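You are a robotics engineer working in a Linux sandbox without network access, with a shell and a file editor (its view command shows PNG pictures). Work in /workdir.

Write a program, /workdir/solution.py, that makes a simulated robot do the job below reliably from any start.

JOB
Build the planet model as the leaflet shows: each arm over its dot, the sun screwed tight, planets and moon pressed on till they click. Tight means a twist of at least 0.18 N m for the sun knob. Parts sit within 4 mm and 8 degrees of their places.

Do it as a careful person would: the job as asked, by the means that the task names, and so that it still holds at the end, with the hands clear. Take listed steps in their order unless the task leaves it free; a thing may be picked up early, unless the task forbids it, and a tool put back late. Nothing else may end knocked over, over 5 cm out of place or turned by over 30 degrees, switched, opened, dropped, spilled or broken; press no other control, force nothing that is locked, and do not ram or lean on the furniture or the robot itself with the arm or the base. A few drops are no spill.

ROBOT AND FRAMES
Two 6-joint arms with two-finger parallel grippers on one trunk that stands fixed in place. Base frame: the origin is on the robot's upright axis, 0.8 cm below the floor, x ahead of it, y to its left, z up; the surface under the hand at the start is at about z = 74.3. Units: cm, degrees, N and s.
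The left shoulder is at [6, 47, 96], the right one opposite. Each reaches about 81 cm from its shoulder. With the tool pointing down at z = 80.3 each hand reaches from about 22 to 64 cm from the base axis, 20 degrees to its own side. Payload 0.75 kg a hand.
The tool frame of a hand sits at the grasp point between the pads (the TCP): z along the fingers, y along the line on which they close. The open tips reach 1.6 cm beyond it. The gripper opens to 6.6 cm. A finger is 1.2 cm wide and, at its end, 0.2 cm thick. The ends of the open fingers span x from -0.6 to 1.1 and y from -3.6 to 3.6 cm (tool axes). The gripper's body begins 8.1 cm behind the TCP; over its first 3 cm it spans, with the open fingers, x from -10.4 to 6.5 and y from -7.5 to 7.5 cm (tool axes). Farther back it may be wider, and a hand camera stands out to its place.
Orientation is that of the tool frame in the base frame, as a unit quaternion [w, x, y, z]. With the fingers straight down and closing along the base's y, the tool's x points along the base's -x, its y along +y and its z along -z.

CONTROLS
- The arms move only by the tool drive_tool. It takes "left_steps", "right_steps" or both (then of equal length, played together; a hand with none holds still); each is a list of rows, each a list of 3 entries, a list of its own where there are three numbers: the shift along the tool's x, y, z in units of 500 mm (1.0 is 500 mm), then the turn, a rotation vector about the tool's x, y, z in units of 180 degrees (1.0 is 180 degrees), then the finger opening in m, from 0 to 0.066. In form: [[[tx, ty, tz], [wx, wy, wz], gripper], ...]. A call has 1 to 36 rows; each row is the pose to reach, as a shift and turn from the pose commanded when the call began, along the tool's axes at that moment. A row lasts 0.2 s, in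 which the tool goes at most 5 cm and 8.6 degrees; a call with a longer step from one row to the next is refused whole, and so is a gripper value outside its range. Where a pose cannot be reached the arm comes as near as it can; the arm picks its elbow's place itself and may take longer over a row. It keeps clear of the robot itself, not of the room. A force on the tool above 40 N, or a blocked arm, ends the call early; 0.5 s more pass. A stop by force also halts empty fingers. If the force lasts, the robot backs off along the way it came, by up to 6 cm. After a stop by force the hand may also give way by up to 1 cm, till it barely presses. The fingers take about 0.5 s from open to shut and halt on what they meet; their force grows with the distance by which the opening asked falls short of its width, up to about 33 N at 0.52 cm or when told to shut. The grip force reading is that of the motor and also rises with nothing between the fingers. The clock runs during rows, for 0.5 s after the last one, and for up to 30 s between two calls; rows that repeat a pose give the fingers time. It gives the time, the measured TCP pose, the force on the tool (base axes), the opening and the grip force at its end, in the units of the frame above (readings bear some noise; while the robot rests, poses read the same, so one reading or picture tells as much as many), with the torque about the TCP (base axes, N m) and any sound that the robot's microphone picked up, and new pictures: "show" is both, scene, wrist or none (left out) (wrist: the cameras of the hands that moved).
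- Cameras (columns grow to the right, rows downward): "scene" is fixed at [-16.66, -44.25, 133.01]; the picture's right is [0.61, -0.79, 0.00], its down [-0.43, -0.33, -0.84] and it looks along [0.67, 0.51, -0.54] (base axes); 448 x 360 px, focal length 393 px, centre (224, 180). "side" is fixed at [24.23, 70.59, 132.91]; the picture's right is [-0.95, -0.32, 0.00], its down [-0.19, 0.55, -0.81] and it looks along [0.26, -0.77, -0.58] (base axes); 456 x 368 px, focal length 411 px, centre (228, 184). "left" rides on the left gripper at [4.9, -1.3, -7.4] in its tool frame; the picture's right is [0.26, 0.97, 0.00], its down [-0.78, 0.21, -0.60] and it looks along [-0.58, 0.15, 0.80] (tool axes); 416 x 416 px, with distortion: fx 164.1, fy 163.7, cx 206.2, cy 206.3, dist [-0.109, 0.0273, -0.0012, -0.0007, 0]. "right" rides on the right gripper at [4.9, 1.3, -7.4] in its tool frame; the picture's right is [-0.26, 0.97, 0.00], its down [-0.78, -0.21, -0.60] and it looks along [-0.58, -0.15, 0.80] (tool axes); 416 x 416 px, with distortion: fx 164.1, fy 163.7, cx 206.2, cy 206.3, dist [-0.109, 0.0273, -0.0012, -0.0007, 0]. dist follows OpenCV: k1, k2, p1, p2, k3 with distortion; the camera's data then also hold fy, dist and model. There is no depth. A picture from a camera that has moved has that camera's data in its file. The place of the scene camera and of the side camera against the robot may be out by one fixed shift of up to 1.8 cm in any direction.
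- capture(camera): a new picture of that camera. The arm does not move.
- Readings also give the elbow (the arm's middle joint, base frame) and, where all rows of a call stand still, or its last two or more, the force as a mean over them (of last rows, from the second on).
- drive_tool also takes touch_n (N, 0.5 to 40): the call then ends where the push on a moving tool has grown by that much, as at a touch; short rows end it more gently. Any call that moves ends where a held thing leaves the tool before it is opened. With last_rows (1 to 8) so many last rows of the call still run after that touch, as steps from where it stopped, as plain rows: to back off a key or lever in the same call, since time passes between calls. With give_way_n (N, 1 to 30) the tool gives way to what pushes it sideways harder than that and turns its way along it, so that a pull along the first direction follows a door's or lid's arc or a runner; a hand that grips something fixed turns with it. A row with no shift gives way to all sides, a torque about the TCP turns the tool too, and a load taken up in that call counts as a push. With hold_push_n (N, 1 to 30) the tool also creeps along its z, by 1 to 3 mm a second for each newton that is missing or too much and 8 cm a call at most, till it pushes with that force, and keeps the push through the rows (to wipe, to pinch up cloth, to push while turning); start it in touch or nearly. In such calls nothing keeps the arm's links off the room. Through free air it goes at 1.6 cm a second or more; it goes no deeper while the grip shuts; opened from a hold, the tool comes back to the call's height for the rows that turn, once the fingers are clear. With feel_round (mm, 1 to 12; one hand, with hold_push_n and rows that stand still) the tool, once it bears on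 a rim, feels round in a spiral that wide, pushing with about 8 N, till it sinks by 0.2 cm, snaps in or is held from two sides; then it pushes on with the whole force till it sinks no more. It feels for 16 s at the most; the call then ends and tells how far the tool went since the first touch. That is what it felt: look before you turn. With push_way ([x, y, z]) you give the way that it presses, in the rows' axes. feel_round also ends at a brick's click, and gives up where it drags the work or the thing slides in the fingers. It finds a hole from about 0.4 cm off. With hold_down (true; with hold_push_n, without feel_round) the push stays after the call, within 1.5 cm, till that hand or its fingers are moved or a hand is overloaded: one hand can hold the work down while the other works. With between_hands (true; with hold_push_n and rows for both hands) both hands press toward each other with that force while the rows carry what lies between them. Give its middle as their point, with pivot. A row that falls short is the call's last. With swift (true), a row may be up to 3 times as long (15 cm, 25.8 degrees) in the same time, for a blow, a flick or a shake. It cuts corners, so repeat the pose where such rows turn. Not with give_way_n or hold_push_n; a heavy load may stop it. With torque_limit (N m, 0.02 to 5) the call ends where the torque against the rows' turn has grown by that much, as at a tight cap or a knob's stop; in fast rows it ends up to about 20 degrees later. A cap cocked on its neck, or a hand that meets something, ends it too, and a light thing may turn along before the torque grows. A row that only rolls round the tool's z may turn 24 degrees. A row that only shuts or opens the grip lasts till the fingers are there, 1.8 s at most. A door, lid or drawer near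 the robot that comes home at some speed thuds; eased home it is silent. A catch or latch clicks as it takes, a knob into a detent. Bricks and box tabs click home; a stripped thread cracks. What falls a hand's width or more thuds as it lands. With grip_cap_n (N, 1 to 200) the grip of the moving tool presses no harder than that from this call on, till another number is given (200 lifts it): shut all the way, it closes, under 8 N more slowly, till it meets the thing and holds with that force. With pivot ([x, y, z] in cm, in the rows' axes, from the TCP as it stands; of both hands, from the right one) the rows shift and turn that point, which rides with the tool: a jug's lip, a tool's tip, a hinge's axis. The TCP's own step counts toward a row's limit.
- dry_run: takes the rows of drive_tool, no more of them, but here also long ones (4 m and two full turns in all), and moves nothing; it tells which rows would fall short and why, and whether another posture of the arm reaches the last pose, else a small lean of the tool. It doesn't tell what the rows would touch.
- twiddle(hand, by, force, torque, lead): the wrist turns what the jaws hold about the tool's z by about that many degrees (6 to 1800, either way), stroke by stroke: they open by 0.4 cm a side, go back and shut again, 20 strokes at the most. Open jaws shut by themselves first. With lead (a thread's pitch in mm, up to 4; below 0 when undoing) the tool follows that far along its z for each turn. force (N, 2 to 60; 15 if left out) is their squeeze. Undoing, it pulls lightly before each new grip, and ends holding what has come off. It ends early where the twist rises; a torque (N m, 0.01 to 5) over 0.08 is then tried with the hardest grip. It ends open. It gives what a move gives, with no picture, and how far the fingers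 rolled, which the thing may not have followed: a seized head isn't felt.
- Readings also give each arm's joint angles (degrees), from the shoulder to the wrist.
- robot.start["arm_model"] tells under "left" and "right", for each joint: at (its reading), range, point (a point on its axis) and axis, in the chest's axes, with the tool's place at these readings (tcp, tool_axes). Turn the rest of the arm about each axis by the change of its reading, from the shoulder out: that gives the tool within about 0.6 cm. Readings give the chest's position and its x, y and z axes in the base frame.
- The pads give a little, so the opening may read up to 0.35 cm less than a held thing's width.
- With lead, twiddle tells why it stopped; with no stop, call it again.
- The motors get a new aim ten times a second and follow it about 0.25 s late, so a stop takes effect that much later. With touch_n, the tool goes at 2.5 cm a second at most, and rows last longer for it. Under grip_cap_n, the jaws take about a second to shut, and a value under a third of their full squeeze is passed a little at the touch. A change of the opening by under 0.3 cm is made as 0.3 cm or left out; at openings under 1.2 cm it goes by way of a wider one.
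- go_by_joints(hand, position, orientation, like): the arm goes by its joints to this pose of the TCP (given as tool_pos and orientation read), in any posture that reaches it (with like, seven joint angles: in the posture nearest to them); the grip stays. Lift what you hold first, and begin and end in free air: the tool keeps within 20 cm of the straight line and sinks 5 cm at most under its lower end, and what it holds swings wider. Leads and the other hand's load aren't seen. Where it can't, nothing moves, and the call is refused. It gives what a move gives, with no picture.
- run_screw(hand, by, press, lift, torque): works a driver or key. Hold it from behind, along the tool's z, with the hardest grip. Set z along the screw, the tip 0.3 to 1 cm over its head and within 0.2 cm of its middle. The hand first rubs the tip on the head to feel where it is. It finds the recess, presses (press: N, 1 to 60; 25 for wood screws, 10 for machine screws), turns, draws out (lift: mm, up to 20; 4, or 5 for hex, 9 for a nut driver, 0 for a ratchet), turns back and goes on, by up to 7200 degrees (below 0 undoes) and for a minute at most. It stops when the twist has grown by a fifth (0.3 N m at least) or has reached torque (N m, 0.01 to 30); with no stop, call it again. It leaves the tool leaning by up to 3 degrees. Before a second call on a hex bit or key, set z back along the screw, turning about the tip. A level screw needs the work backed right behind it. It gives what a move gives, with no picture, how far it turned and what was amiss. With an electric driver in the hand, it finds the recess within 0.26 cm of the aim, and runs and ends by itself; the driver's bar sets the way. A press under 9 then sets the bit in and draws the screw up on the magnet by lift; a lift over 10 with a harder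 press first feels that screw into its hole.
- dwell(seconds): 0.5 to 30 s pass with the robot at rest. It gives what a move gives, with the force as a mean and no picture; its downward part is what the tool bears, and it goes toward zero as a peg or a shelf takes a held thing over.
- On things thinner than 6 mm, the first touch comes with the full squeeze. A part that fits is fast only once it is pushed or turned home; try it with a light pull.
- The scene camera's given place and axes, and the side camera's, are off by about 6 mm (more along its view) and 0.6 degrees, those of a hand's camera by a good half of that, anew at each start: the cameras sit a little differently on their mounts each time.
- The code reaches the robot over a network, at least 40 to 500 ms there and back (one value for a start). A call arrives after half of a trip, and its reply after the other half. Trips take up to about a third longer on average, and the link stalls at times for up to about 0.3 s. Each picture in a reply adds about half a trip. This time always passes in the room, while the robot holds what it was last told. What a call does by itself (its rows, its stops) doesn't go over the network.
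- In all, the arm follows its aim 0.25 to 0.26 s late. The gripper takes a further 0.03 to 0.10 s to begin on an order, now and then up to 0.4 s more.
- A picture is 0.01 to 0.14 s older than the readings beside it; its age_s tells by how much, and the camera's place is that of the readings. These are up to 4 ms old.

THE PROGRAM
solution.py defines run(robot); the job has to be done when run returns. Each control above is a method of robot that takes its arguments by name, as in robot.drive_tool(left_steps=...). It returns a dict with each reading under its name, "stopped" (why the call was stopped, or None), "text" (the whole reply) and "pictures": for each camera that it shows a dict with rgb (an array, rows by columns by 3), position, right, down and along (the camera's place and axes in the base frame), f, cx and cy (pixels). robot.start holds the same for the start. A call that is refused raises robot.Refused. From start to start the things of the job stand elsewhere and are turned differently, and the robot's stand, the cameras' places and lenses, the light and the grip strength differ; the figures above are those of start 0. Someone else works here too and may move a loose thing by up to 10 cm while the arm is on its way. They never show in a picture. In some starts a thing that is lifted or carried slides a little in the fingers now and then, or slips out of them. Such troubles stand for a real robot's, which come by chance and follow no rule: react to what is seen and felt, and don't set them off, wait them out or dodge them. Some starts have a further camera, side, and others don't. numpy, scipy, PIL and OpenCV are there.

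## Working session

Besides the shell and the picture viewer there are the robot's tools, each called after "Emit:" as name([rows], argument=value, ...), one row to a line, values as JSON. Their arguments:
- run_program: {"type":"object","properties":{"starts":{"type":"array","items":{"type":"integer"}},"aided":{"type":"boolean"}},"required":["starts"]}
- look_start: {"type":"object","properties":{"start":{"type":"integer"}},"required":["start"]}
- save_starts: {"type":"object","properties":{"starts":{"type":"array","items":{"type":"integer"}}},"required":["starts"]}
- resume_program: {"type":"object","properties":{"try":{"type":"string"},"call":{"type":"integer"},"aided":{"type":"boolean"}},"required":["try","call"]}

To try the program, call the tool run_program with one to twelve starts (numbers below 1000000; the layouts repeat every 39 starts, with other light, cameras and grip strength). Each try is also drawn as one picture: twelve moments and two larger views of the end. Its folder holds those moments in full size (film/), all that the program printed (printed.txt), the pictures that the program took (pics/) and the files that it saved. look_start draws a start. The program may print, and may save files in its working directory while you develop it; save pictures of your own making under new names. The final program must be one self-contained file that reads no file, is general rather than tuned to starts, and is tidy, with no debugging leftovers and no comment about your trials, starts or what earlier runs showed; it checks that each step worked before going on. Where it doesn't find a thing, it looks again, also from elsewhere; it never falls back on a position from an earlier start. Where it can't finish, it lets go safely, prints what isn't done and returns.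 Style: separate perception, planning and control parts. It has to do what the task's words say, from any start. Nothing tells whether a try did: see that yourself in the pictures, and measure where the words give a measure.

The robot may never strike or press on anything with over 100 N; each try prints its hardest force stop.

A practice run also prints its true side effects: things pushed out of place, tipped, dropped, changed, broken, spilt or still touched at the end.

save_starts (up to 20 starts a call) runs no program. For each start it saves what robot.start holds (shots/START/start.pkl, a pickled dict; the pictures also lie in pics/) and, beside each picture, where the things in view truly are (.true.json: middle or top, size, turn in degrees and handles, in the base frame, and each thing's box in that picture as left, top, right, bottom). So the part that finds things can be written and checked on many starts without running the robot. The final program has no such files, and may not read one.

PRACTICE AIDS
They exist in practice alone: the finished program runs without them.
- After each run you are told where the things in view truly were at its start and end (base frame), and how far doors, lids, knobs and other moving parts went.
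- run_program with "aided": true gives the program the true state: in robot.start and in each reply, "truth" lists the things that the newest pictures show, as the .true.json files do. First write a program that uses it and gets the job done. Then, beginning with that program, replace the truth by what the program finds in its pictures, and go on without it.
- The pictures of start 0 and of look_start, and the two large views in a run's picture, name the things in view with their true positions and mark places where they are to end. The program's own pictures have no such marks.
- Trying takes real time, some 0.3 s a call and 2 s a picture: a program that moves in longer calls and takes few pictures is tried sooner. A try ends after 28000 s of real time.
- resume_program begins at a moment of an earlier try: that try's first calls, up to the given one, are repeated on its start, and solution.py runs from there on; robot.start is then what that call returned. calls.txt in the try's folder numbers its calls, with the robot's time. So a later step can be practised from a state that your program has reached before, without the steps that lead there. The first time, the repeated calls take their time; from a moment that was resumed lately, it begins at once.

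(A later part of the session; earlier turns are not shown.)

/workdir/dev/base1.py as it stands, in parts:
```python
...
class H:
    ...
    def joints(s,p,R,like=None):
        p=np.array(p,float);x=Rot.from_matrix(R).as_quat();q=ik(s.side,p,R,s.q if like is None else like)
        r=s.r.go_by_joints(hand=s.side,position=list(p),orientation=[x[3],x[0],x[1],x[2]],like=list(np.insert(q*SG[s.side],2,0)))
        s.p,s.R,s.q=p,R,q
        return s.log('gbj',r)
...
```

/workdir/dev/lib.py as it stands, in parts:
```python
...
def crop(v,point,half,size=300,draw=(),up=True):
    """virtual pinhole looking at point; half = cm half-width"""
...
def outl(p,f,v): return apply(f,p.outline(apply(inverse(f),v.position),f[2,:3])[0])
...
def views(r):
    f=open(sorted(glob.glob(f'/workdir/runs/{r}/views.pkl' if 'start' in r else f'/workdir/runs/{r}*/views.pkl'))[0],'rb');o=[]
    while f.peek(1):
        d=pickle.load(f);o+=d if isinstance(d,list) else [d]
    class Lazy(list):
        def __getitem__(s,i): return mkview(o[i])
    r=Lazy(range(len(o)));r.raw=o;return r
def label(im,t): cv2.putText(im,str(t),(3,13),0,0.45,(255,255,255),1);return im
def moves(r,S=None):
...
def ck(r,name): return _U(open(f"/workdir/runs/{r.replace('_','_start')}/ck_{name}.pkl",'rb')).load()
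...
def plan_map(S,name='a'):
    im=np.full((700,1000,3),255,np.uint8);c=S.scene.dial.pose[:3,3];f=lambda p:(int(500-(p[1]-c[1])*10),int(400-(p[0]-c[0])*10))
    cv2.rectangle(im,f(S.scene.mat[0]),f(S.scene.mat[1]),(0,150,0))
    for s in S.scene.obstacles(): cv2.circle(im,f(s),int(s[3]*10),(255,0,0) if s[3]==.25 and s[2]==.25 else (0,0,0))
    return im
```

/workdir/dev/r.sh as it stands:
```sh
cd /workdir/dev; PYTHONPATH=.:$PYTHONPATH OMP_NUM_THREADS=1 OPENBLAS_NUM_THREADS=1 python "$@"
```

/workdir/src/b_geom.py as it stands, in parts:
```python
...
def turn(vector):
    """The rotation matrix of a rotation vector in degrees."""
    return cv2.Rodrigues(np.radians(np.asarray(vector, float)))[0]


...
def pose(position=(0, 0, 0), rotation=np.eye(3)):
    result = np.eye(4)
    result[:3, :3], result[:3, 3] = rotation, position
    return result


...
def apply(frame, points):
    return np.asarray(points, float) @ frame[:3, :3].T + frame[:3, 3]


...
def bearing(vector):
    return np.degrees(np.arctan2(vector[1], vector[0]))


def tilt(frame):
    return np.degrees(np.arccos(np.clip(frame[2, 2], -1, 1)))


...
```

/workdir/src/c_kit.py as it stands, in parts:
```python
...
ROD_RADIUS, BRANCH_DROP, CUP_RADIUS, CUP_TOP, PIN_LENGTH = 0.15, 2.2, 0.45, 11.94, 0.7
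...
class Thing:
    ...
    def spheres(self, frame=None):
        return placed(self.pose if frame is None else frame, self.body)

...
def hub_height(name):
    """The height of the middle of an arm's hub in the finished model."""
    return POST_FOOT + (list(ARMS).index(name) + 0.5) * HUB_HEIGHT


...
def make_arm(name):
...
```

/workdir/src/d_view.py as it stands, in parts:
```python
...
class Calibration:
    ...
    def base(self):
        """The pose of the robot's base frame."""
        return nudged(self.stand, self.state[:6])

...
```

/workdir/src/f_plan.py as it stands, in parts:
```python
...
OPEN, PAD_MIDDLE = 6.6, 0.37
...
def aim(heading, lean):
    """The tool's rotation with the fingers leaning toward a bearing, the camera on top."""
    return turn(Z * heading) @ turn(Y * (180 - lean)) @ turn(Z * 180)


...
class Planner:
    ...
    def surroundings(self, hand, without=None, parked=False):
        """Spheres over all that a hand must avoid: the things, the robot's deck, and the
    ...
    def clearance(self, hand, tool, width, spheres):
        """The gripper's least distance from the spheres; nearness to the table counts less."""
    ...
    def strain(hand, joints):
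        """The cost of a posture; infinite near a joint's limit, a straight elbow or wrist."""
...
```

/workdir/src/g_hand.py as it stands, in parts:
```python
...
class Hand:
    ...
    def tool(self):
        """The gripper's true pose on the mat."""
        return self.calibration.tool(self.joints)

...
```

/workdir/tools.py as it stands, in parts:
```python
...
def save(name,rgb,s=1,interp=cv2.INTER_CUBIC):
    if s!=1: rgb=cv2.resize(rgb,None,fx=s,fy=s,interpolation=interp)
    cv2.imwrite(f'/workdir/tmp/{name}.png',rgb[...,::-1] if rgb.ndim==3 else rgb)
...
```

View /workdir/tmp/a.png

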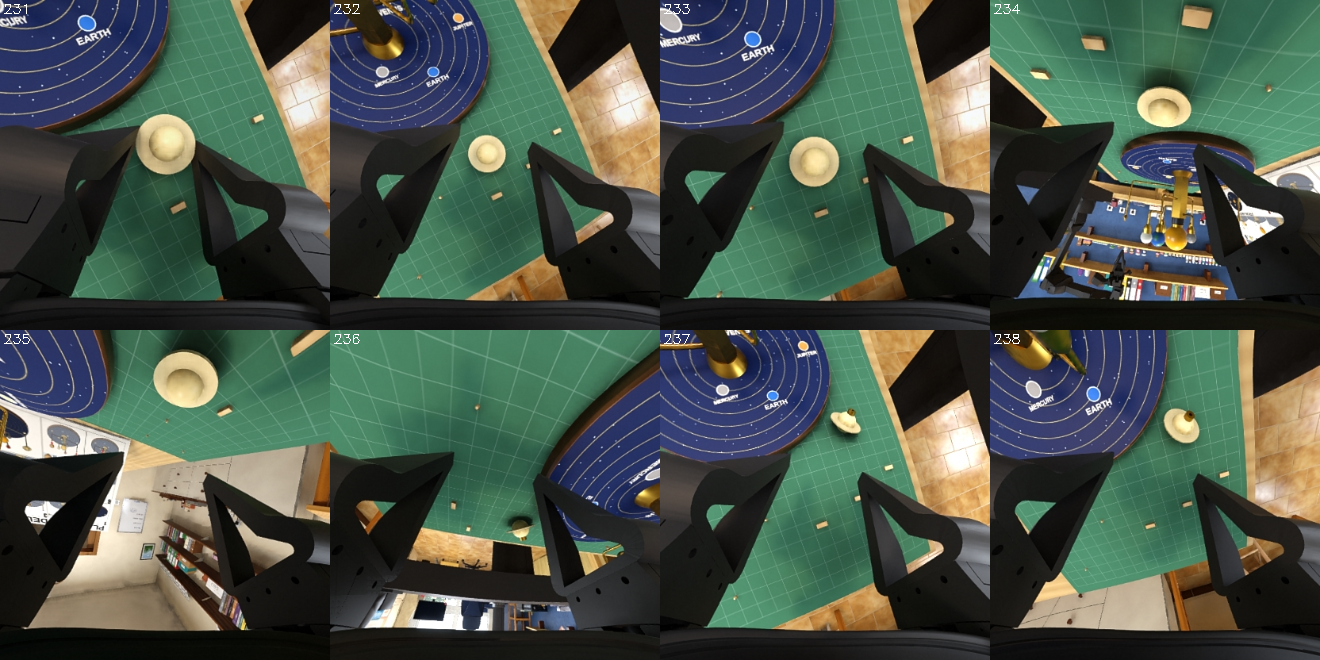

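```bash
cd /workdir && cat src/b_geom.py | sed -n 60,148p; cat > /tmp/a.py <<'E'
from lib import *
S=ck('056_109','saturnball4');M=moves('056_109',S);h=S.hands[0]
b=[p for p in S.scene.parts if str(p)=='saturn ball'][0]
sp=b.spheres(pose([-4.12,19.55,1.6]))
for m in M:
    if 1121<=m['i']<=1125:
        print(m['i'],m['side'],[round(S.planner.clearance(h,h.calibration.tool(q),6.6,sp),1) for q in m['cmd'] if not np.isnan(q[0])])
S=ck('056_171','mercuryarm0');p=S.scene.parts[5];pl=S.planner;h=S.hands[1]
print(p.pose, S.scene.mat, S.scene.leaflet.pose[:3,3], apply(h.calibration.base(),h.linkage.shoulder),h.linkage.limits)
cup=apply(p.pose,np.array([3.8,0,CUP_TOP-.3-hub_height('mercury')]));print('cup',cup)
sp=pl.surroundings(h,p,parked=True)
for name,pt in (('cup',cup),('hub',p.pose[:3,3])):
  for heading in range(-30,70,15):
    for lean in (45,55,60,65,70,75,80):
      for roll in (0,180):
        R=aim(heading,lean)@turn(Z*roll);t=pose(pt-R@[PAD_MIDDLE,0,1.25],R);q=h.calibration.joints(t)
        if q is not None: print(name,heading,lean,roll,np.round(q),'%.1f'%pl.strain(h,q),'%.1f'%pl.clearance(h,t,3,sp))
save('a',plan_map(S))
E
sh dev/r.sh /tmp/a.py
```

```text
def unit(vectors):
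    return vectors / np.maximum(length(vectors), 1e-9)[..., None]


def wrap(value, period=360.0):
    return (value + period / 2) % period - period / 2


def bearing(vector):
    return np.degrees(np.arctan2(vector[1], vector[0]))


def tilt(frame):
    return np.degrees(np.arccos(np.clip(frame[2, 2], -1, 1)))


def spoke(angles):
    """Level unit vectors at these bearings."""
    angles = np.radians(angles)
    return np.stack([np.cos(angles), np.sin(angles), np.zeros_like(angles)], -1)


def robust_weights(errors, scale):
    return 1 / (1 + (errors / scale) ** 2) ** 2


class Linkage:
    """The nominal kinematics of one arm; joints are signed like those of the right arm."""

    def __init__(self, model, chest):
        moving = [0, 1, 3, 4, 5, 6]
        points, at = np.array(model["point"]), model["at"]
        mirror = np.sign(model["axis"][0][2])
        self.signs = np.array([mirror, 1, 1, mirror, 1, mirror])
        self.limits = np.sort(np.array(model["range"])[moving] * self.signs[:, None])
        self.shoulder = points[1] + chest
        self.upper = length(points[3] - points[1])
        self.fore = length(points[5] - points[3])
        self.tool = length(model["tcp"] - points[5])
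        self.crook = np.degrees(np.arccos(unit(points[3] - points[1])[2])) - at[1]

    def chain(self, joints):
        """Shoulder, elbow and wrist, the six joint axes, and the tool's pose."""
        waist = turn(Z * joints[0])
        forearm = waist @ turn(Y * (joints[1] + joints[2]))
        elbow = self.shoulder + waist @ turn(Y * (joints[1] + self.crook))[:, 2] * self.upper
        wrist = elbow + forearm[:, 2] * self.fore
        rolled = forearm @ turn(Z * joints[3])
        tool = rolled @ turn(Y * joints[4]) @ turn(Z * joints[5])
        pivots = np.array([self.shoulder, self.shoulder, elbow, wrist, wrist, wrist])
        axes = np.array([Z, waist[:, 1], waist[:, 1], forearm[:, 2], rolled[:, 1], tool[:, 2]])
        return pivots, axes, pose(wrist + tool[:, 2] * self.tool, tool)

    def forward(self, joints):
        return self.chain(joints)[2]

    def solve(self, tool):
        """The joints with the elbow up and the wrist bent down; None if out of reach."""
        wrist = tool[:3, 3] - tool[:3, 2] * self.tool - self.shoulder
        cosine = (wrist @ wrist - self.upper ** 2 - self.fore ** 2) / (2 * self.upper * self.fore)
        if abs(cosine) > 1:
            return None
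        bend = np.arccos(cosine)
        lift = (np.arctan2(length(wrist[:2]), wrist[2])
                - np.arctan2(self.fore * np.sin(bend), self.upper + self.fore * cosine))
        rest = (turn(Z * bearing(wrist)) @ turn(Y * np.degrees(lift + bend))).T @ tool[:3, :3]
        return np.array([bearing(wrist), np.degrees(lift) - self.crook,
                         np.degrees(bend) + self.crook, bearing(rest[:, 2]),
                         np.degrees(np.arccos(np.clip(rest[2, 2], -1, 1))),
                         bearing(rest[2] * [-1, 1, 0])])

    def torques(self, joints, force):
        """The joint torques (N m) with which the tool exerts a force."""
        pivots, axes, tool = self.chain(joints)
        return (np.cross(tool[:3, 3] - pivots, force) * axes).sum(1) / 100

    def weight(self, joints):
        """Roughly the torques (N m) that the arm's own weight puts on the joints."""
        pivots, axes, tool = self.chain(joints)
        loads = ((0.3 * pivots[1] + 0.7 * pivots[2], 2), (0.4 * pivots[2] + 0.6 * pivots[3], 3),
                 (apply(tool, [-1.5, 0, -11]), 6))
        total = np.zeros(6)
        for centre, carried_by in loads:
            lever = centre - pivots
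            total[:carried_by] += (lever[:, 0] * axes[:, 1] - lever[:, 1] * axes[:, 0])[:carried_by]
        return 0.077 * total

  !! None stopped in row 14 (left hand): the torque grew by the amount asked; the commanded pose is now the measured one
  !! None stopped in row 2 (right hand): the torque grew by the amount asked; the commanded pose is now the measured one
  !! None stopped in row 3 (right hand): the torque grew by the amount asked; the commanded pose is now the measured one
  !! snap None
  !! snap None
  !! snap None
  !! snap None
  !! snap None
  !! snap None
1121 left [np.float64(2.6), np.float64(3.0), np.float64(3.0), np.float64(3.0), np.float64(3.0), np.float64(3.0), np.float64(3.0), np.float64(3.0), np.float64(3.0), np.float64(3.0), np.float64(3.0), np.float64(3.0), np.float64(3.0), np.float64(3.0), np.float64(3.0), np.float64(3.0), np.float64(3.0), np.float64(3.0), np.float64(3.0), np.float64(3.0), np.float64(3.0), np.float64(3.0), np.float64(3.0), np.float64(3.0), np.float64(3.0), np.float64(3.0), np.float64(3.0), np.float64(3.0), np.float64(3.0), np.float64(3.0), np.float64(3.0)]
1123 left [np.float64(3.0), np.float64(3.0), np.float64(3.0), np.float64(3.0), np.float64(3.0), np.float64(3.0), np.float64(3.0), np.float64(3.0), np.float64(3.0), np.float64(3.0), np.float64(3.0), np.float64(3.0), np.float64(3.0), np.float64(3.0), np.float64(3.0), np.float64(3.0), np.float64(3.0), np.float64(3.0), np.float64(3.0), np.float64(3.0), np.float64(3.0), np.float64(3.0), np.float64(3.0), np.float64(3.0), np.float64(3.0), np.float64(3.0), np.float64(3.0), np.float64(3.0), np.float64(3.0), np.float64(3.0), np.float64(3.0), np.float64(3.0), np.float64(3.0), np.float64(3.0), np.float64(3.0), np.float64(3.0), np.float64(3.0)]
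1124 left [np.float64(3.0), np.float64(3.0), np.float64(3.0), np.float64(3.0), np.float64(3.0)]
[[ -0.2    0.98   0.02  24.03]
 [ -0.98  -0.2   -0.   -28.51]
 [ -0.    -0.02   1.    -0.13]
 [  0.     0.     0.     1.  ]] [[-18.64 -33.66  -0.8 ]
 [ 14.56  33.74   0.  ]] [22.79 -4.95 -0.76] [-50.72 -43.26  21.64] [[-175.  175.]
 [-104.   70.]
 [   2.  178.]
 [-175.  175.]
 [-105.  126.]
 [-175.  175.]]
cup [ 23.31 -32.24   1.74]
cup -15 55 0 [  21.   77.   31.  -51.   34. -118.] inf -8.2
cup -15 55 180 [ 21.  78.  27. -48.  36.  58.] inf 3.0
cup -15 60 0 [  21.   76.   36.  -68.   30. -102.] inf -16.2
cup -15 60 180 [ 21.  76.  34. -65.  31.  75.] inf -2.2
cup -15 65 0 [ 22.  76.  40. -84.  30. -85.] inf -24.0
cup -15 65 180 [ 22.  76.  38. -82.  30.  92.] inf -7.6
cup -15 70 0 [ 22.  77.  41. -99.  31. -71.] inf -31.5
cup -15 70 180 [ 22.  76.  41. -97.  31. 107.] inf -13.0
cup -15 75 0 [  22.   78.   41. -110.   34.  -60.] inf -38.7
cup -15 75 180 [  22.   78.   41. -109.   34.  118.] inf -15.0
cup -15 80 0 [  23.   81.   40. -119.   38.  -53.] inf -45.5
cup -15 80 180 [  23.   80.   40. -118.   38.  126.] inf -18.7
cup 0 45 0 [  16.   76.   26.  -14.   36. -164.] inf 2.1
cup 0 45 180 [ 16.  82.  14. -12.  42.  14.] inf 3.0
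cup 0 55 0 [  17.   70.   44.  -39.   16. -138.] inf -8.2
cup 0 55 180 [ 17.  71.  42. -36.  18.  39.] inf 3.0
cup 0 60 0 [  17.   70.   48.  -77.   12. -100.] inf -16.2
cup 0 60 180 [ 17.  70.  47. -70.  12.  73.] inf -2.2
cup 0 65 0 [  17.   70.   51. -121.   14.  -57.] inf -24.0
cup 0 65 180 [  17.   70.   50. -115.   13.  118.] inf -7.6
cup 0 70 0 [  17.   71.   53. -142.   19.  -36.] inf -31.5
cup 0 70 180 [  17.   71.   52. -139.   19.  142.] inf -13.0
cup 0 75 0 [  17.   73.   53. -152.   25.  -26.] inf -38.7
cup 0 75 180 [  17.   72.   53. -150.   25.  152.] inf -15.0
cup 0 80 0 [  17.   75.   52. -157.   31.  -21.] inf -45.5
cup 0 80 180 [  17.   74.   53. -156.   31.  158.] inf -18.7
cup 15 45 0 [ 13.  76.  27.  10.  35. 163.] inf 3.0
cup 15 45 180 [ 13.  80.  18.   8.  40. -15.] inf 3.0
cup 15 55 0 [ 12.  70.  45.  33.  15. 140.] inf -8.2
cup 15 55 180 [ 12.  70.  43.  28.  16. -36.] inf 3.0
cup 15 60 0 [12. 70. 49. 76. 10. 97.] inf -16.2
cup 15 60 180 [ 12.  70.  48.  67.  10. -74.] inf -2.2
cup 15 65 0 [ 12.  70.  52. 127.  12.  45.] inf -24.0
cup 15 65 180 [  12.   70.   51.  124.   11. -131.] inf -7.6
cup 15 70 0 [ 12.  71.  53. 148.  18.  25.] inf -31.5
cup 15 70 180 [  12.   71.   53.  147.   17. -154.] inf -13.0
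cup 15 75 0 [ 12.  73.  54. 156.  25.  17.] inf -38.7
cup 15 75 180 [  12.   72.   54.  156.   24. -163.] inf -15.0
cup 15 80 0 [ 12.  75.  53. 160.  31.  13.] inf -45.5
cup 15 80 180 [  12.   74.   53.  161.   30. -168.] inf -18.7
cup 30 55 0 [  8.  76.  33.  50.  32. 114.] inf -8.2
cup 30 55 180 [  8.  76.  31.  47.  32. -63.] inf 3.0
cup 30 60 0 [ 7. 74. 39. 68. 28. 96.] inf -16.2
cup 30 60 180 [  8.  75.  37.  65.  28. -81.] inf 2.6
cup 30 65 0 [ 7. 75. 42. 86. 28. 79.] inf -24.0
cup 30 65 180 [  7.  74.  41.  84.  27. -99.] inf -2.8
cup 30 70 0 [  7.  76.  43. 101.  30.  63.] inf -31.5
cup 30 70 180 [   7.   75.   43.  100.   29. -115.] inf -8.2
cup 30 75 0 [  6.  77.  44. 113.  33.  52.] inf -38.7
cup 30 75 180 [   7.   76.   44.  113.   32. -127.] inf -13.5
cup 30 80 0 [  6.  80.  42. 121.  37.  44.] inf -45.5
cup 30 80 180 [   6.   79.   43.  122.   36. -136.] inf -18.7
hub 0 55 0 [  20.   80.   28.  -34.   23. -142.] inf -19.4
hub 0 55 180 [ 20.  82.  23. -31.  26.  34.] inf -8.1
hub 0 60 0 [  20.   78.   35.  -59.   17. -117.] inf -27.4
hub 0 60 180 [ 20.  79.  33. -54.  18.  58.] inf -13.4
hub 0 65 0 [ 21.  78.  39. -94.  15. -82.] inf -35.2
hub 0 65 180 [ 21.  78.  37. -89.  16.  92.] inf -15.0
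hub 0 70 0 [  21.   79.   41. -121.   18.  -55.] inf -42.7
hub 0 70 180 [  21.   78.   40. -118.   18.  121.] inf -19.4
hub 0 75 0 [  21.   80.   41. -137.   23.  -40.] inf -49.9
hub 0 75 180 [  21.   80.   41. -135.   23.  138.] inf -24.7
hub 0 80 0 [  21.   83.   39. -145.   28.  -32.] inf -56.7
hub 0 80 180 [  21.   82.   40. -144.   28.  147.] inf -29.9
hub 15 55 0 [ 16.  78.  32.  15.  18. 160.] inf -19.4
hub 15 55 180 [ 16.  79.  29.  12.  20. -17.] inf -8.1
hub 15 60 0 [ 16.  76.  38.  39.   9. 135.] inf -27.4
hub 15 60 180 [ 16.  77.  36.  31.  10. -36.] inf -13.4
hub 15 65 0 [ 16.  76.  42. 122.   8.  52.] inf -35.2
hub 15 65 180 [  16.   76.   41.  114.    7. -119.] inf -15.0
hub 15 70 0 [ 16.  77.  44. 154.  14.  21.] inf -42.7
hub 15 70 180 [  16.   77.   43.  154.   13. -159.] inf -19.4
hub 15 75 0 [ 15.  79.  44. 162.  20.  12.] inf -49.9
hub 15 75 180 [  16.   78.   44.  163.   20. -168.] inf -24.7
hub 15 80 0 [ 15.  82.  42. 166.  26.   9.] inf -56.7
hub 15 80 180 [  16.   81.   43.  167.   26. -172.] inf -29.9
hub 30 60 0 [ 11.  83.  25.  56.  28. 111.] inf -27.4
hub 30 60 180 [ 11.  84.  22.  52.  28. -65.] inf -13.4
hub 30 65 0 [11. 82. 30. 77. 25. 90.] inf -35.2
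hub 30 65 180 [ 11.  82.  29.  74.  25. -87.] inf -15.0
hub 30 70 0 [10. 83. 32. 96. 26. 71.] inf -42.7
hub 30 70 180 [  11.   82.   32.   95.   25. -107.] inf -19.4
hub 30 75 0 [ 10.  84.  32. 110.  28.  58.] inf -49.9
hub 30 75 180 [  10.   83.   33.  110.   28. -122.] inf -24.7
hub 30 80 0 [ 10.  87.  30. 119.  32.  49.] inf -56.7
hub 30 80 180 [  10.   86.   32.  120.   31. -132.] inf -29.9
```

```bash
cd /workdir && sed -n 1,90p runs/056_start106/printed.txt | cut -c1-190
```

```text
checkpoint saturnarm call 48
saturn arm left lean -45 yb -60 cost 6.9 0 True 48.8
  fit 22 True [ 0.04 -0.05  0.02  0.61  0.71 -0.44]
  fit 23 True [ 0.01 -0.02  0.02  0.49  0.74 -0.3 ]
  fit 24 True [-0.01  0.   -0.02 -0.46  0.44  0.23]
  at [-0.    0.03  0.04 -0.12  0.21  0.03] [-4.1  3.5  0.2]
  closed 2.52 [-0.    0.03  0.03 -0.11  0.22  0.04]
  hold 25 True [ 0.03  0.   -0.05  0.84 -0.23 -1.5 ] 2.52 ([41.1, 22.9, 86.1], -93.0, 0, [81.1, 91.1])
  hold 26 True [ 0.02 -0.   -0.02  0.    2.06 -0.14] 2.52 ([55.7, 4.1, 94.6], 89.0, 3, [89.3, 99.9])
  hold 27 True [ 0.01 -0.01 -0.01 -0.14  1.16 -0.49] 2.52 ([55.5, 3.9, 93.3], 90.0, 2, [88.2, 98.5])
  down 9.0 0 [-0.02  0.11 -0.23  0.26  0.25 -0.06] [0.2 0.3 3.5]
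  hold 28 True [-0.01 -0.02 -0.01 -0.43  0.23 -0.66] 2.52 ([55.4, 4.1, 91.5], 90.0, 2, [86.2, 96.7])
  down 7.6 0 [-0.11 -0.04  0.    0.15  0.12 -0.52] [ 0.2 -0.4  5.1]
  down 6.2 0 [ 0.1  -0.22  1.34 -0.74 -0.72 -0.15] [-6.9  6.1 11.7]
  hold 29 True [ 0.02  0.   -0.01 -0.32  0.38 -0.95] 2.52 ([55.4, 3.8, 90.5], 91.0, 3, [85.3, 95.7])
  down 6.6 1 [-0.04 -0.03  0.9  -0.46 -0.58 -0.2 ] [-2.8  2.9 12.7]
  hold 30 True [ 0.01 -0.01  0.   -0.44  0.15 -0.94] 2.52 ([55.4, 3.7, 90.4], 91.0, 3, [85.2, 95.7])
  down 6.6 2 [ 0.26 -0.33  0.88 -0.53 -0.42 -0.15] [-4.8  4.4 14.8]
  hold 31 True [-0.   -0.02  0.01 -0.94  0.1  -0.5 ] 2.52 ([55.5, 3.5, 90.3], 92.0, 3, [85.2, 95.5])
  down 6.6 3 [-0.16  0.19  0.79 -0.56 -0.34  0.07] [-3.   3.6 16.4]
  hold 32 True [ 0.01 -0.01  0.01 -0.48 -0.16 -0.63] 2.52 ([55.3, 3.7, 90.3], 94.0, 3, [85.0, 95.5])
  down 6.5 4 [ 0.38 -0.37  0.7  -0.56  0.04  0.05] [-3.4  1.8 17.5]
  hold 33 True [ 0.01 -0.   -0.03 -0.27  0.32  0.31] 2.52 ([55.4, 3.3, 90.1], 96.0, 2, [84.9, 95.2])
  down 6.3 5 [-0.07 -0.15  0.75  0.14 -0.28 -0.2 ] [-5.6  4.7 20. ]
  hold 34 True [ 0.02 -0.02  0.03 -0.44  0.08 -0.05] 2.56 ([55.2, 3.2, 90.1], 99.0, 2, [84.8, 95.3])
  down 6.1 6 [-0.   -0.05  0.62 -0.1  -0.13 -0.29] [-7.3  7.9 20.5]
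  down 4.7 6 [ 0.61 -0.59  1.97 -1.76 -1.74  0.06] [-6.8  6.3 11.3]
  hold 35 True [-0.   -0.02  0.05  0.8   0.65 -0.38] 2.56 ([55.3, 2.7, 89.9], 101.0, 3, [84.7, 95.1])
  down 5.8 7 [-0.68  0.6  -2.2   1.56  1.7   0.41] [ 5.5 -4.8  8.6]
  down 4.4 7 [-0.37  0.3  -0.52  0.53  0.23  0.06] [ 13.  -13.9 -12.2]
  down 3.0 7 [ 0.   -0.15  0.83 -0.99 -1.18 -0.19] [-7.6  9.2  5.5]
  hold 36 True [ 0.01 -0.01  0.08  0.33 -0.08  0.97] 2.56 ([54.8, 2.8, 87.1], 104.0, 2, [82.1, 92.2])
  down 2.9 8 [-0.49  0.68 -2.82  2.27  2.71  0.79] [-9.9 10.  14.6]
  down 1.5 8 [ 0.22  0.25 -0.7   0.64  0.54  0.03] [-12.6  13.6  -5.9]
  down 0.1 8 [ 0.62 -0.22  0.68 -0.46 -0.55 -0.2 ] [-12.   15.8   6.8]
  down 0.0 8 [ 0.63 -0.25  0.76 -0.41 -0.72 -0.22] [-5.6  8.   4.9]
Setback: the saturn arm does not go down the post
checkpoint saturnarm0 call 115
saturn arm left lean -45 yb -55 cost 3.3 4 True 214.5
  hold 37 True [ 0.06  0.04  0.09  0.42  0.44 -0.04] 2.56 ([54.3, 2.7, 95.6], 107.0, 3, [90.4, 100.8])
  hold 38 True [ 0.01  0.01  0.03 -0.09 -0.15  0.55] 2.56 ([54.4, 2.4, 93.8], 110.0, 2, [88.7, 98.9])
  down 9.0 0 [ 0.07 -0.22  0.26 -0.44 -0.38 -0.32] [ 1.8 -2.5  3.4]
  hold 39 True [ 0.01 -0.02  0.06 -0.28 -0.25  0.57] 2.56 ([54.4, 2.3, 92.5], 110.0, 3, [87.4, 97.6])
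  down 7.6 0 [ 0.17 -0.17  0.43 -0.17 -0.69 -0.31] [ 2.4 -0.7  3.6]
  down 6.2 0 [ 0.4  -0.19  0.99 -0.64 -1.36 -0.38] [ 2.9 -2.9  8.1]
  hold 40 True [-0.   -0.02  0.03 -0.15  0.55  0.24] 2.52 ([54.7, 2.3, 90.4], 109.0, 4, [85.2, 95.5])
  !! lag [-0.14  0.05 -0.96] 1
  down 6.3 1 [ 0.11  0.02  0.97 -0.5  -1.09 -0.09] [-7.5  8.2 10.1]
  hold 41 True [-0.01 -0.03  0.03 -0.36  0.9   0.41] 2.52 ([54.4, 2.5, 90.4], 109.0, 4, [85.2, 95.5])
  down 6.3 2 [ 0.32 -0.24  0.83 -0.54 -0.65 -0.22] [-14.3  13.7  11.6]
  hold 42 True [-0.01 -0.02  0.01 -0.32  1.3   0.4 ] 2.52 ([54.3, 2.5, 90.3], 109.0, 5, [85.1, 95.5])
  down 6.2 3 [-0.17  0.1   0.9  -0.52 -0.28  0.16] [-10.3  14.1  14.6]
  hold 43 True [-0.   -0.01  0.02  0.73  1.81  0.22] 2.56 ([53.8, 2.7, 90.4], 111.0, 5, [85.1, 95.7])
  down 6.2 4 [ 0.51 -0.42  0.84 -0.49 -0.52  0.11] [-8.1  9.7 17. ]
  hold 44 True [0.03 0.03 0.12 0.63 0.95 0.75] 2.56 ([53.9, 2.5, 90.5], 112.0, 4, [85.1, 95.9])
  !! lag [-0.25  0.22 -0.97] 1
  down 6.2 5 [ 0.17 -0.11  0.79 -0.34 -0.57  0.12] [-2.3  3.  17.8]
  hold 45 True [ 0.   -0.    0.01  0.16  0.08 -0.19] 2.52 ([53.6, 2.6, 90.6], 112.0, 5, [85.1, 96.2])
  down 6.1 6 [-0.43  0.72 -2.62  1.8   1.76  0.17] [ 1.7 -2.7  5.3]
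  down 4.7 6 [ 0.06  0.25 -0.08  0.23  0.05  0.36] [-2.6  3.2 -4. ]
  down 3.3 6 [ 0.37 -0.06  0.33 -0.34 -0.73 -0.28] [-6.4  7.7  4.2]
  down 1.9 6 [ 0.31 -0.08  0.49 -0.36 -0.69 -0.36] [-0.8  3.2  5.7]
  down 0.5 6 [ 0.36 -0.2   0.72 -0.33 -0.7  -0.4 ] [-5.   8.7  6.4]
  hold 46 True [ 0.   -0.    0.01  0.42  0.12 -0.39] 2.56 ([53.5, 3.0, 84.6], 111.0, 2, [79.4, 89.8])
  !! lag [-0.39 -0.07 -1.1 ] 2
  down 0.3 7 [-0.15 -0.05  0.26  0.07 -0.31  0.23] [-10.7  14.   24. ]
  down 0.0 7 [-0.09 -0.13  0.55 -0.29 -0.73 -0.15] [ 0.3 -1.1  5.3]
  home [ 0.11 -0.29  0.5  -0.27 -0.43  0.04] [-11.7  11.8  17.3]
  let up 0 [ 0.05 -0.02  0.03]
  opened [ 0.04 -0.02  0.06]
  !! lag [-0.16  0.04 -1.15] 13
Setback: the saturn arm is not where it was
checkpoint saturnarm1 call 178
  on seat? [ 0.01  0.01 -0.   -2.01 -1.2  -0.01] ([53.1, 3.3, 82.6], 111.0, 2, [77.3, 87.8])
checkpoint jupiterarm call 186
jupiter arm right lean 35 yb -60 cost 1.6 0 False 301.9
  fit 51 True [-0.01  0.    0.01  0.04  0.01  0.05]
  fit 52 True [-0.01  0.    0.03  0.19  0.07  0.01]
  fit 53 True [-0.01  0.    0.04  0.27  0.06  0.04]
  at [ 0.03 -0.03 -0.04  0.03 -0.09 -0.12] [-2.6 -4.3  2.8]
  closed 2.52 [-0.04 -0.03 -0.08  0.13  0.05 -0.3 ]
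  hold 54 True [-0.03 -0.01 -0.    0.35 -0.06  0.37] 2.52 ([39.0, -24.7, 85.3], -93.0, 1, [80.9, 89.7])
  hold 55 True [ 0.    0.    0.    0.15 -0.34  0.07] 2.52 ([50.5, -4.4, 85.9], -37.0, 1, [81.5, 90.3])
  hold 56 True [-0.01 -0.    0.01  0.32 -0.01 -0.01] 2.52 ([50.5, -4.3, 81.5], -37.0, 1, [77.1, 86.0])
  let up 0 [-0.03 -0.03  0.01]
  opened [0. 0. 0.]
  put ([50.9, -4.5, 80.9], -37.0, 4, [76.2, 85.6])
jupiter arm left lean 35 yb -60 cost 3.0 0 True 288.4
  fit 58 True [ 0.06 -0.12  0.02 -0.8  -0.46 -0.14]
  fit 59 True [-0.01  0.01  0.03  0.22  0.14  0.02]
```

```bash
cd /workdir && cat > /tmp/a.py <<'E'
from lib import *
V=views('056_start106');arm=make_arm('saturn')
ims=[]
for i in list(range(24,47)):
    d=V.raw[i];n=V.raw[i+1];t=d['truth'];P=n['poses']['saturn arm']
    if P is None: continue
    print(i,'dial est %.1f true %.0f'%(bearing(d['poses']['star dial'][:3,0]),t['star dial']['yaw']),t['star dial']['centre'],'arm est %.1f true %.0f'%(bearing(P[:3,0]),t['saturn arm']['yaw']),'tilt est %.1f true %d'%(tilt(P),t['saturn arm']['tilt']),np.degrees(P[2,:2]),t['saturn arm']['foot_top_z'])
    if i in (26,27,29,32,34,41):
        v=V[i];ims.append(label(crop(v,P[:3,3],3.5,400,[outl(arm,P,v)]),i))
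ims+=[cv2.resize(V[i].rgb.astype(np.uint8),(400,400)) for i in (26,29,41)]
save('a',np.vstack([np.hstack(ims[:3]),np.hstack(ims[3:6]),np.hstack(ims[6:])]))
E
sh dev/r.sh /tmp/a.py
```

```text
24 dial est -90.0 true -92 [55.5, -1.3, 81.5] arm est -90.5 true -92 tilt est 2.2 true 1 [-1.53 -1.6 ] [75.0, 85.2]
25 dial est -90.0 true -92 [55.5, -1.3, 81.5] arm est -92.1 true -93 tilt est 2.5 true 0 [-1.75 -1.77] [81.1, 91.1]
26 dial est -89.8 true -92 [55.5, -1.3, 81.5] arm est 89.5 true 89 tilt est 2.8 true 3 [0.44 2.73] [89.3, 99.9]
27 dial est -90.0 true -92 [55.5, -1.3, 81.5] arm est 89.8 true 90 tilt est 1.5 true 2 [-0.16  1.45] [88.2, 98.5]
28 dial est -89.8 true -92 [55.5, -1.3, 81.5] arm est 89.2 true 90 tilt est 0.6 true 2 [0.02 0.61] [86.2, 96.7]
29 dial est -89.5 true -92 [55.7, -1.5, 81.5] arm est 89.2 true 91 tilt est 1.2 true 3 [-1.15 -0.45] [85.3, 95.7]
30 dial est -88.3 true -91 [55.7, -1.5, 81.5] arm est 89.4 true 91 tilt est 1.2 true 3 [-1.08 -0.53] [85.2, 95.7]
31 dial est -87.3 true -90 [56.0, -1.8, 81.5] arm est 91.1 true 92 tilt est 1.4 true 3 [-1.39 -0.25] [85.2, 95.5]
32 dial est -85.2 true -88 [55.8, -1.5, 81.5] arm est 92.2 true 94 tilt est 1.2 true 3 [-1.1  -0.39] [85.0, 95.5]
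33 dial est -82.2 true -85 [56.2, -1.9, 81.5] arm est 95.1 true 96 tilt est 0.9 true 2 [-0.82  0.47] [84.9, 95.2]
34 dial est -80.0 true -83 [56.1, -2.0, 81.5] arm est 97.4 true 99 tilt est 0.4 true 2 [-0.35 -0.2 ] [84.8, 95.3]
35 dial est -76.8 true -79 [56.5, -2.4, 81.5] arm est 99.7 true 101 tilt est 1.5 true 3 [-1.2  -0.87] [84.7, 95.1]
36 dial est -73.2 true -76 [56.3, -2.4, 81.5] arm est 104.0 true 104 tilt est 1.3 true 2 [-0.86 -1.03] [82.1, 92.2]
37 dial est -70.5 true -73 [56.7, -2.6, 81.5] arm est 106.5 true 107 tilt est 0.2 true 3 [ 0.19 -0.14] [90.4, 100.8]
38 dial est -70.3 true -73 [56.7, -2.6, 81.5] arm est 109.9 true 110 tilt est 0.5 true 2 [-0.53 -0.13] [88.7, 98.9]
39 dial est -70.3 true -73 [56.7, -2.6, 81.5] arm est 110.0 true 110 tilt est 0.9 true 3 [-0.86 -0.37] [87.4, 97.6]
40 dial est -70.3 true -73 [56.7, -2.7, 81.5] arm est 109.6 true 109 tilt est 1.2 true 4 [-1.11 -0.52] [85.2, 95.5]
41 dial est -69.5 true -72 [56.5, -2.4, 81.5] arm est 110.1 true 109 tilt est 0.8 true 4 [-0.84  0.12] [85.2, 95.5]
42 dial est -68.5 true -71 [56.5, -2.4, 81.5] arm est 110.7 true 109 tilt est 1.1 true 5 [-0.6   0.93] [85.1, 95.5]
43 dial est -67.0 true -70 [56.0, -2.0, 81.5] arm est 111.9 true 111 tilt est 1.5 true 5 [0.76 1.33] [85.1, 95.7]
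44 dial est -65.8 true -68 [56.0, -2.2, 81.5] arm est 113.9 true 112 tilt est 0.5 true 4 [0.3  0.36] [85.1, 95.9]
45 dial est -65.5 true -68 [55.7, -1.9, 81.5] arm est 114.3 true 112 tilt est 0.5 true 5 [-0.38 -0.33] [85.1, 96.2]
46 dial est -66.0 true -69 [55.6, -1.9, 81.5] arm est 114.2 true 111 tilt est 0.0 true 2 [0. 0.] [79.4, 89.8]
```

View /workdir/tmp/a.png

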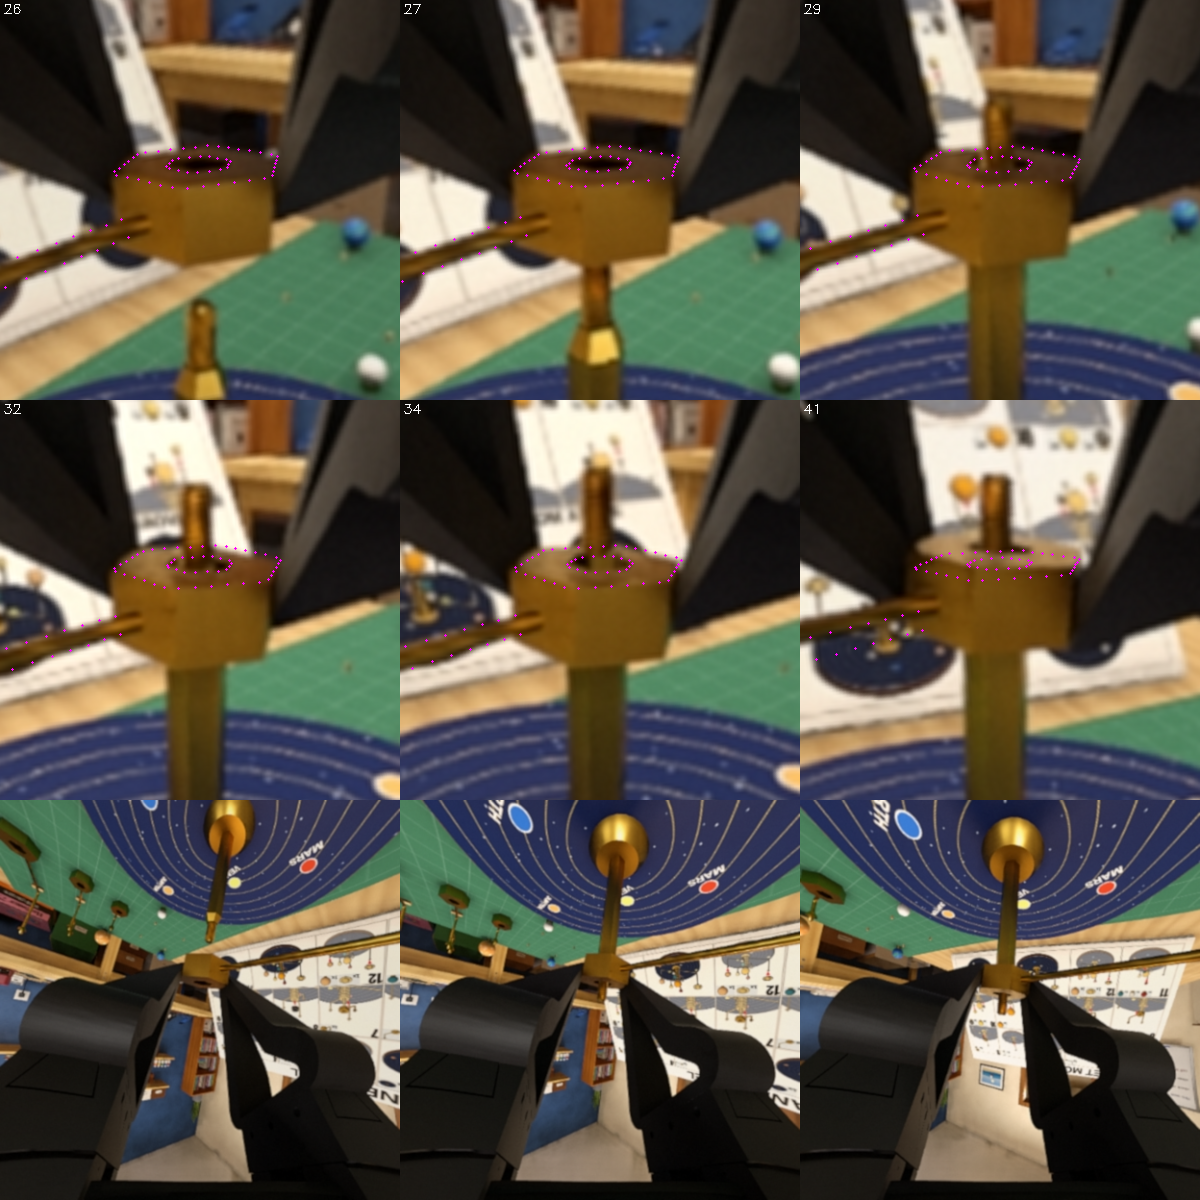

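```bash
cd /workdir && cat > dev/q3.py <<'E'
import re,glob,collections,sys
st=collections.defaultdict(list)
for f in sorted(glob.glob('/workdir/runs/*/printed.txt')):
    r=f.split('/')[3]
    if int(r[:3])<int(sys.argv[1]): continue
    cur=None
    for l in open(f):
        m=re.match(r'(\w+) (arm|collar) (left|right) lean (-?\d+) yb (-?\d+) cost ([\d.]+).* True',l)
        if m: cur=[r,m[1],int(m[4]),int(m[5]),float(m[6]),0];st[(m[2],-45 if cur[2]<-30 else -20 if cur[2]<0 else 10 if cur[2]<20 else 35, m[2]=='arm' and abs(cur[3])%60>15 and abs(cur[3])%60<45)].append(cur)
        m=re.match(r'  down [\d.]+ (\d+) ',l)
        if m and cur: cur[5]=max(cur[5],int(m[1]))
for k,v in sorted(st.items()):
    print(k,len(v),sorted(collections.Counter(c[5] for c in v).items()),[c for c in v if c[5]>=3])
print([c for c in st[('arm',-45,False)]+st[('arm',-45,True)]])
E
python dev/q3.py 41
```

```text
('arm', -45, False) 16 [(0, 12), (7, 1), (8, 1), (14, 2)] [['041_start67', 'saturn', -45, -60, 6.9, 14], ['048_start63', 'earth', -35, 60, 10.3, 14], ['056_start106', 'saturn', -45, -60, 6.9, 8], ['056_start106', 'saturn', -45, -55, 3.3, 7]]
('arm', -45, True) 15 [(0, 15)] []
('arm', -20, False) 28 [(0, 27), (8, 1)] [['048_start44', 'venus', -12, 60, 7.5, 8]]
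('arm', -20, True) 4 [(0, 4)] []
('arm', 10, False) 9 [(0, 9)] []
('arm', 35, False) 256 [(0, 247), (1, 4), (3, 3), (8, 1), (14, 1)] [['041_start34', 'venus', 30, -120, 2.2, 8], ['048_start48', 'venus', 22, -60, 2.2, 3], ['048_start63', 'earth', 30, -120, 1.9, 3], ['048_start85', 'saturn', 30, 120, 2.7, 3], ['048_start85', 'venus', 30, -120, 2.2, 14]]
('arm', 35, True) 88 [(0, 85), (1, 1), (3, 1), (14, 1)] [['041_start50', 'mercury', 40, 90, 5.0, 14], ['053_start78', 'earth', 30, 90, 3.9, 3]]
('collar', 35, False) 55 [(0, 55)] []
[['041_start32', 'jupiter', -35, 120, 5.2, 0], ['041_start42', 'mars', -45, 60, 9.7, 0], ['041_start52', 'mercury', -35, 60, 10.9, 0], ['041_start67', 'saturn', -45, -60, 6.9, 14], ['048_start45', 'saturn', -35, -60, 6.5, 0], ['048_start45', 'saturn', -35, -60, 6.7, 0], ['048_start63', 'earth', -35, 60, 10.3, 14], ['051_start63', 'earth', -35, 60, 10.1, 0], ['053_start74', 'jupiter', -35, 120, 5.3, 0], ['053_start75', 'earth', -35, 120, 5.7, 0], ['053_start93', 'earth', -35, 120, 6.7, 0], ['056_start106', 'saturn', -45, -60, 6.9, 8], ['056_start106', 'saturn', -45, -55, 3.3, 7], ['056_start110', 'jupiter', -35, 120, 5.3, 0], ['056_start113', 'jupiter', -35, 120, 5.3, 0], ['056_start114', 'earth', -35, 120, 5.7, 0], ['048_start48', 'mercury', -35, -90, 6.5, 0], ['048_start54', 'saturn', -45, 90, 7.6, 0], ['051_start54', 'saturn', -45, 90, 7.7, 0], ['051_start54', 'mars', -39, -150, 9.5, 0], ['053_start74', 'saturn', -35, -90, 8.1, 0], ['053_start93', 'saturn', -45, 90, 7.6, 0], ['053_start93', 'mars', -39, -150, 9.5, 0], ['053_start93', 'mercury', -45, 90, 6.9, 0], ['056_start106', 'mercury', -45, -90, 8.6, 0], ['056_start110', 'mercury', -35, -90, 6.9, 0], ['056_start113', 'saturn', -35, -90, 8.1, 0], ['056_start132', 'saturn', -45, 90, 7.7, 0],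 ['056_start132', 'mars', -39, -150, 9.5, 0], ['056_start171', 'saturn', -45, 90, 7.8, 0], ['056_start171', 'mars', -39, -150, 9.5, 0]]
```

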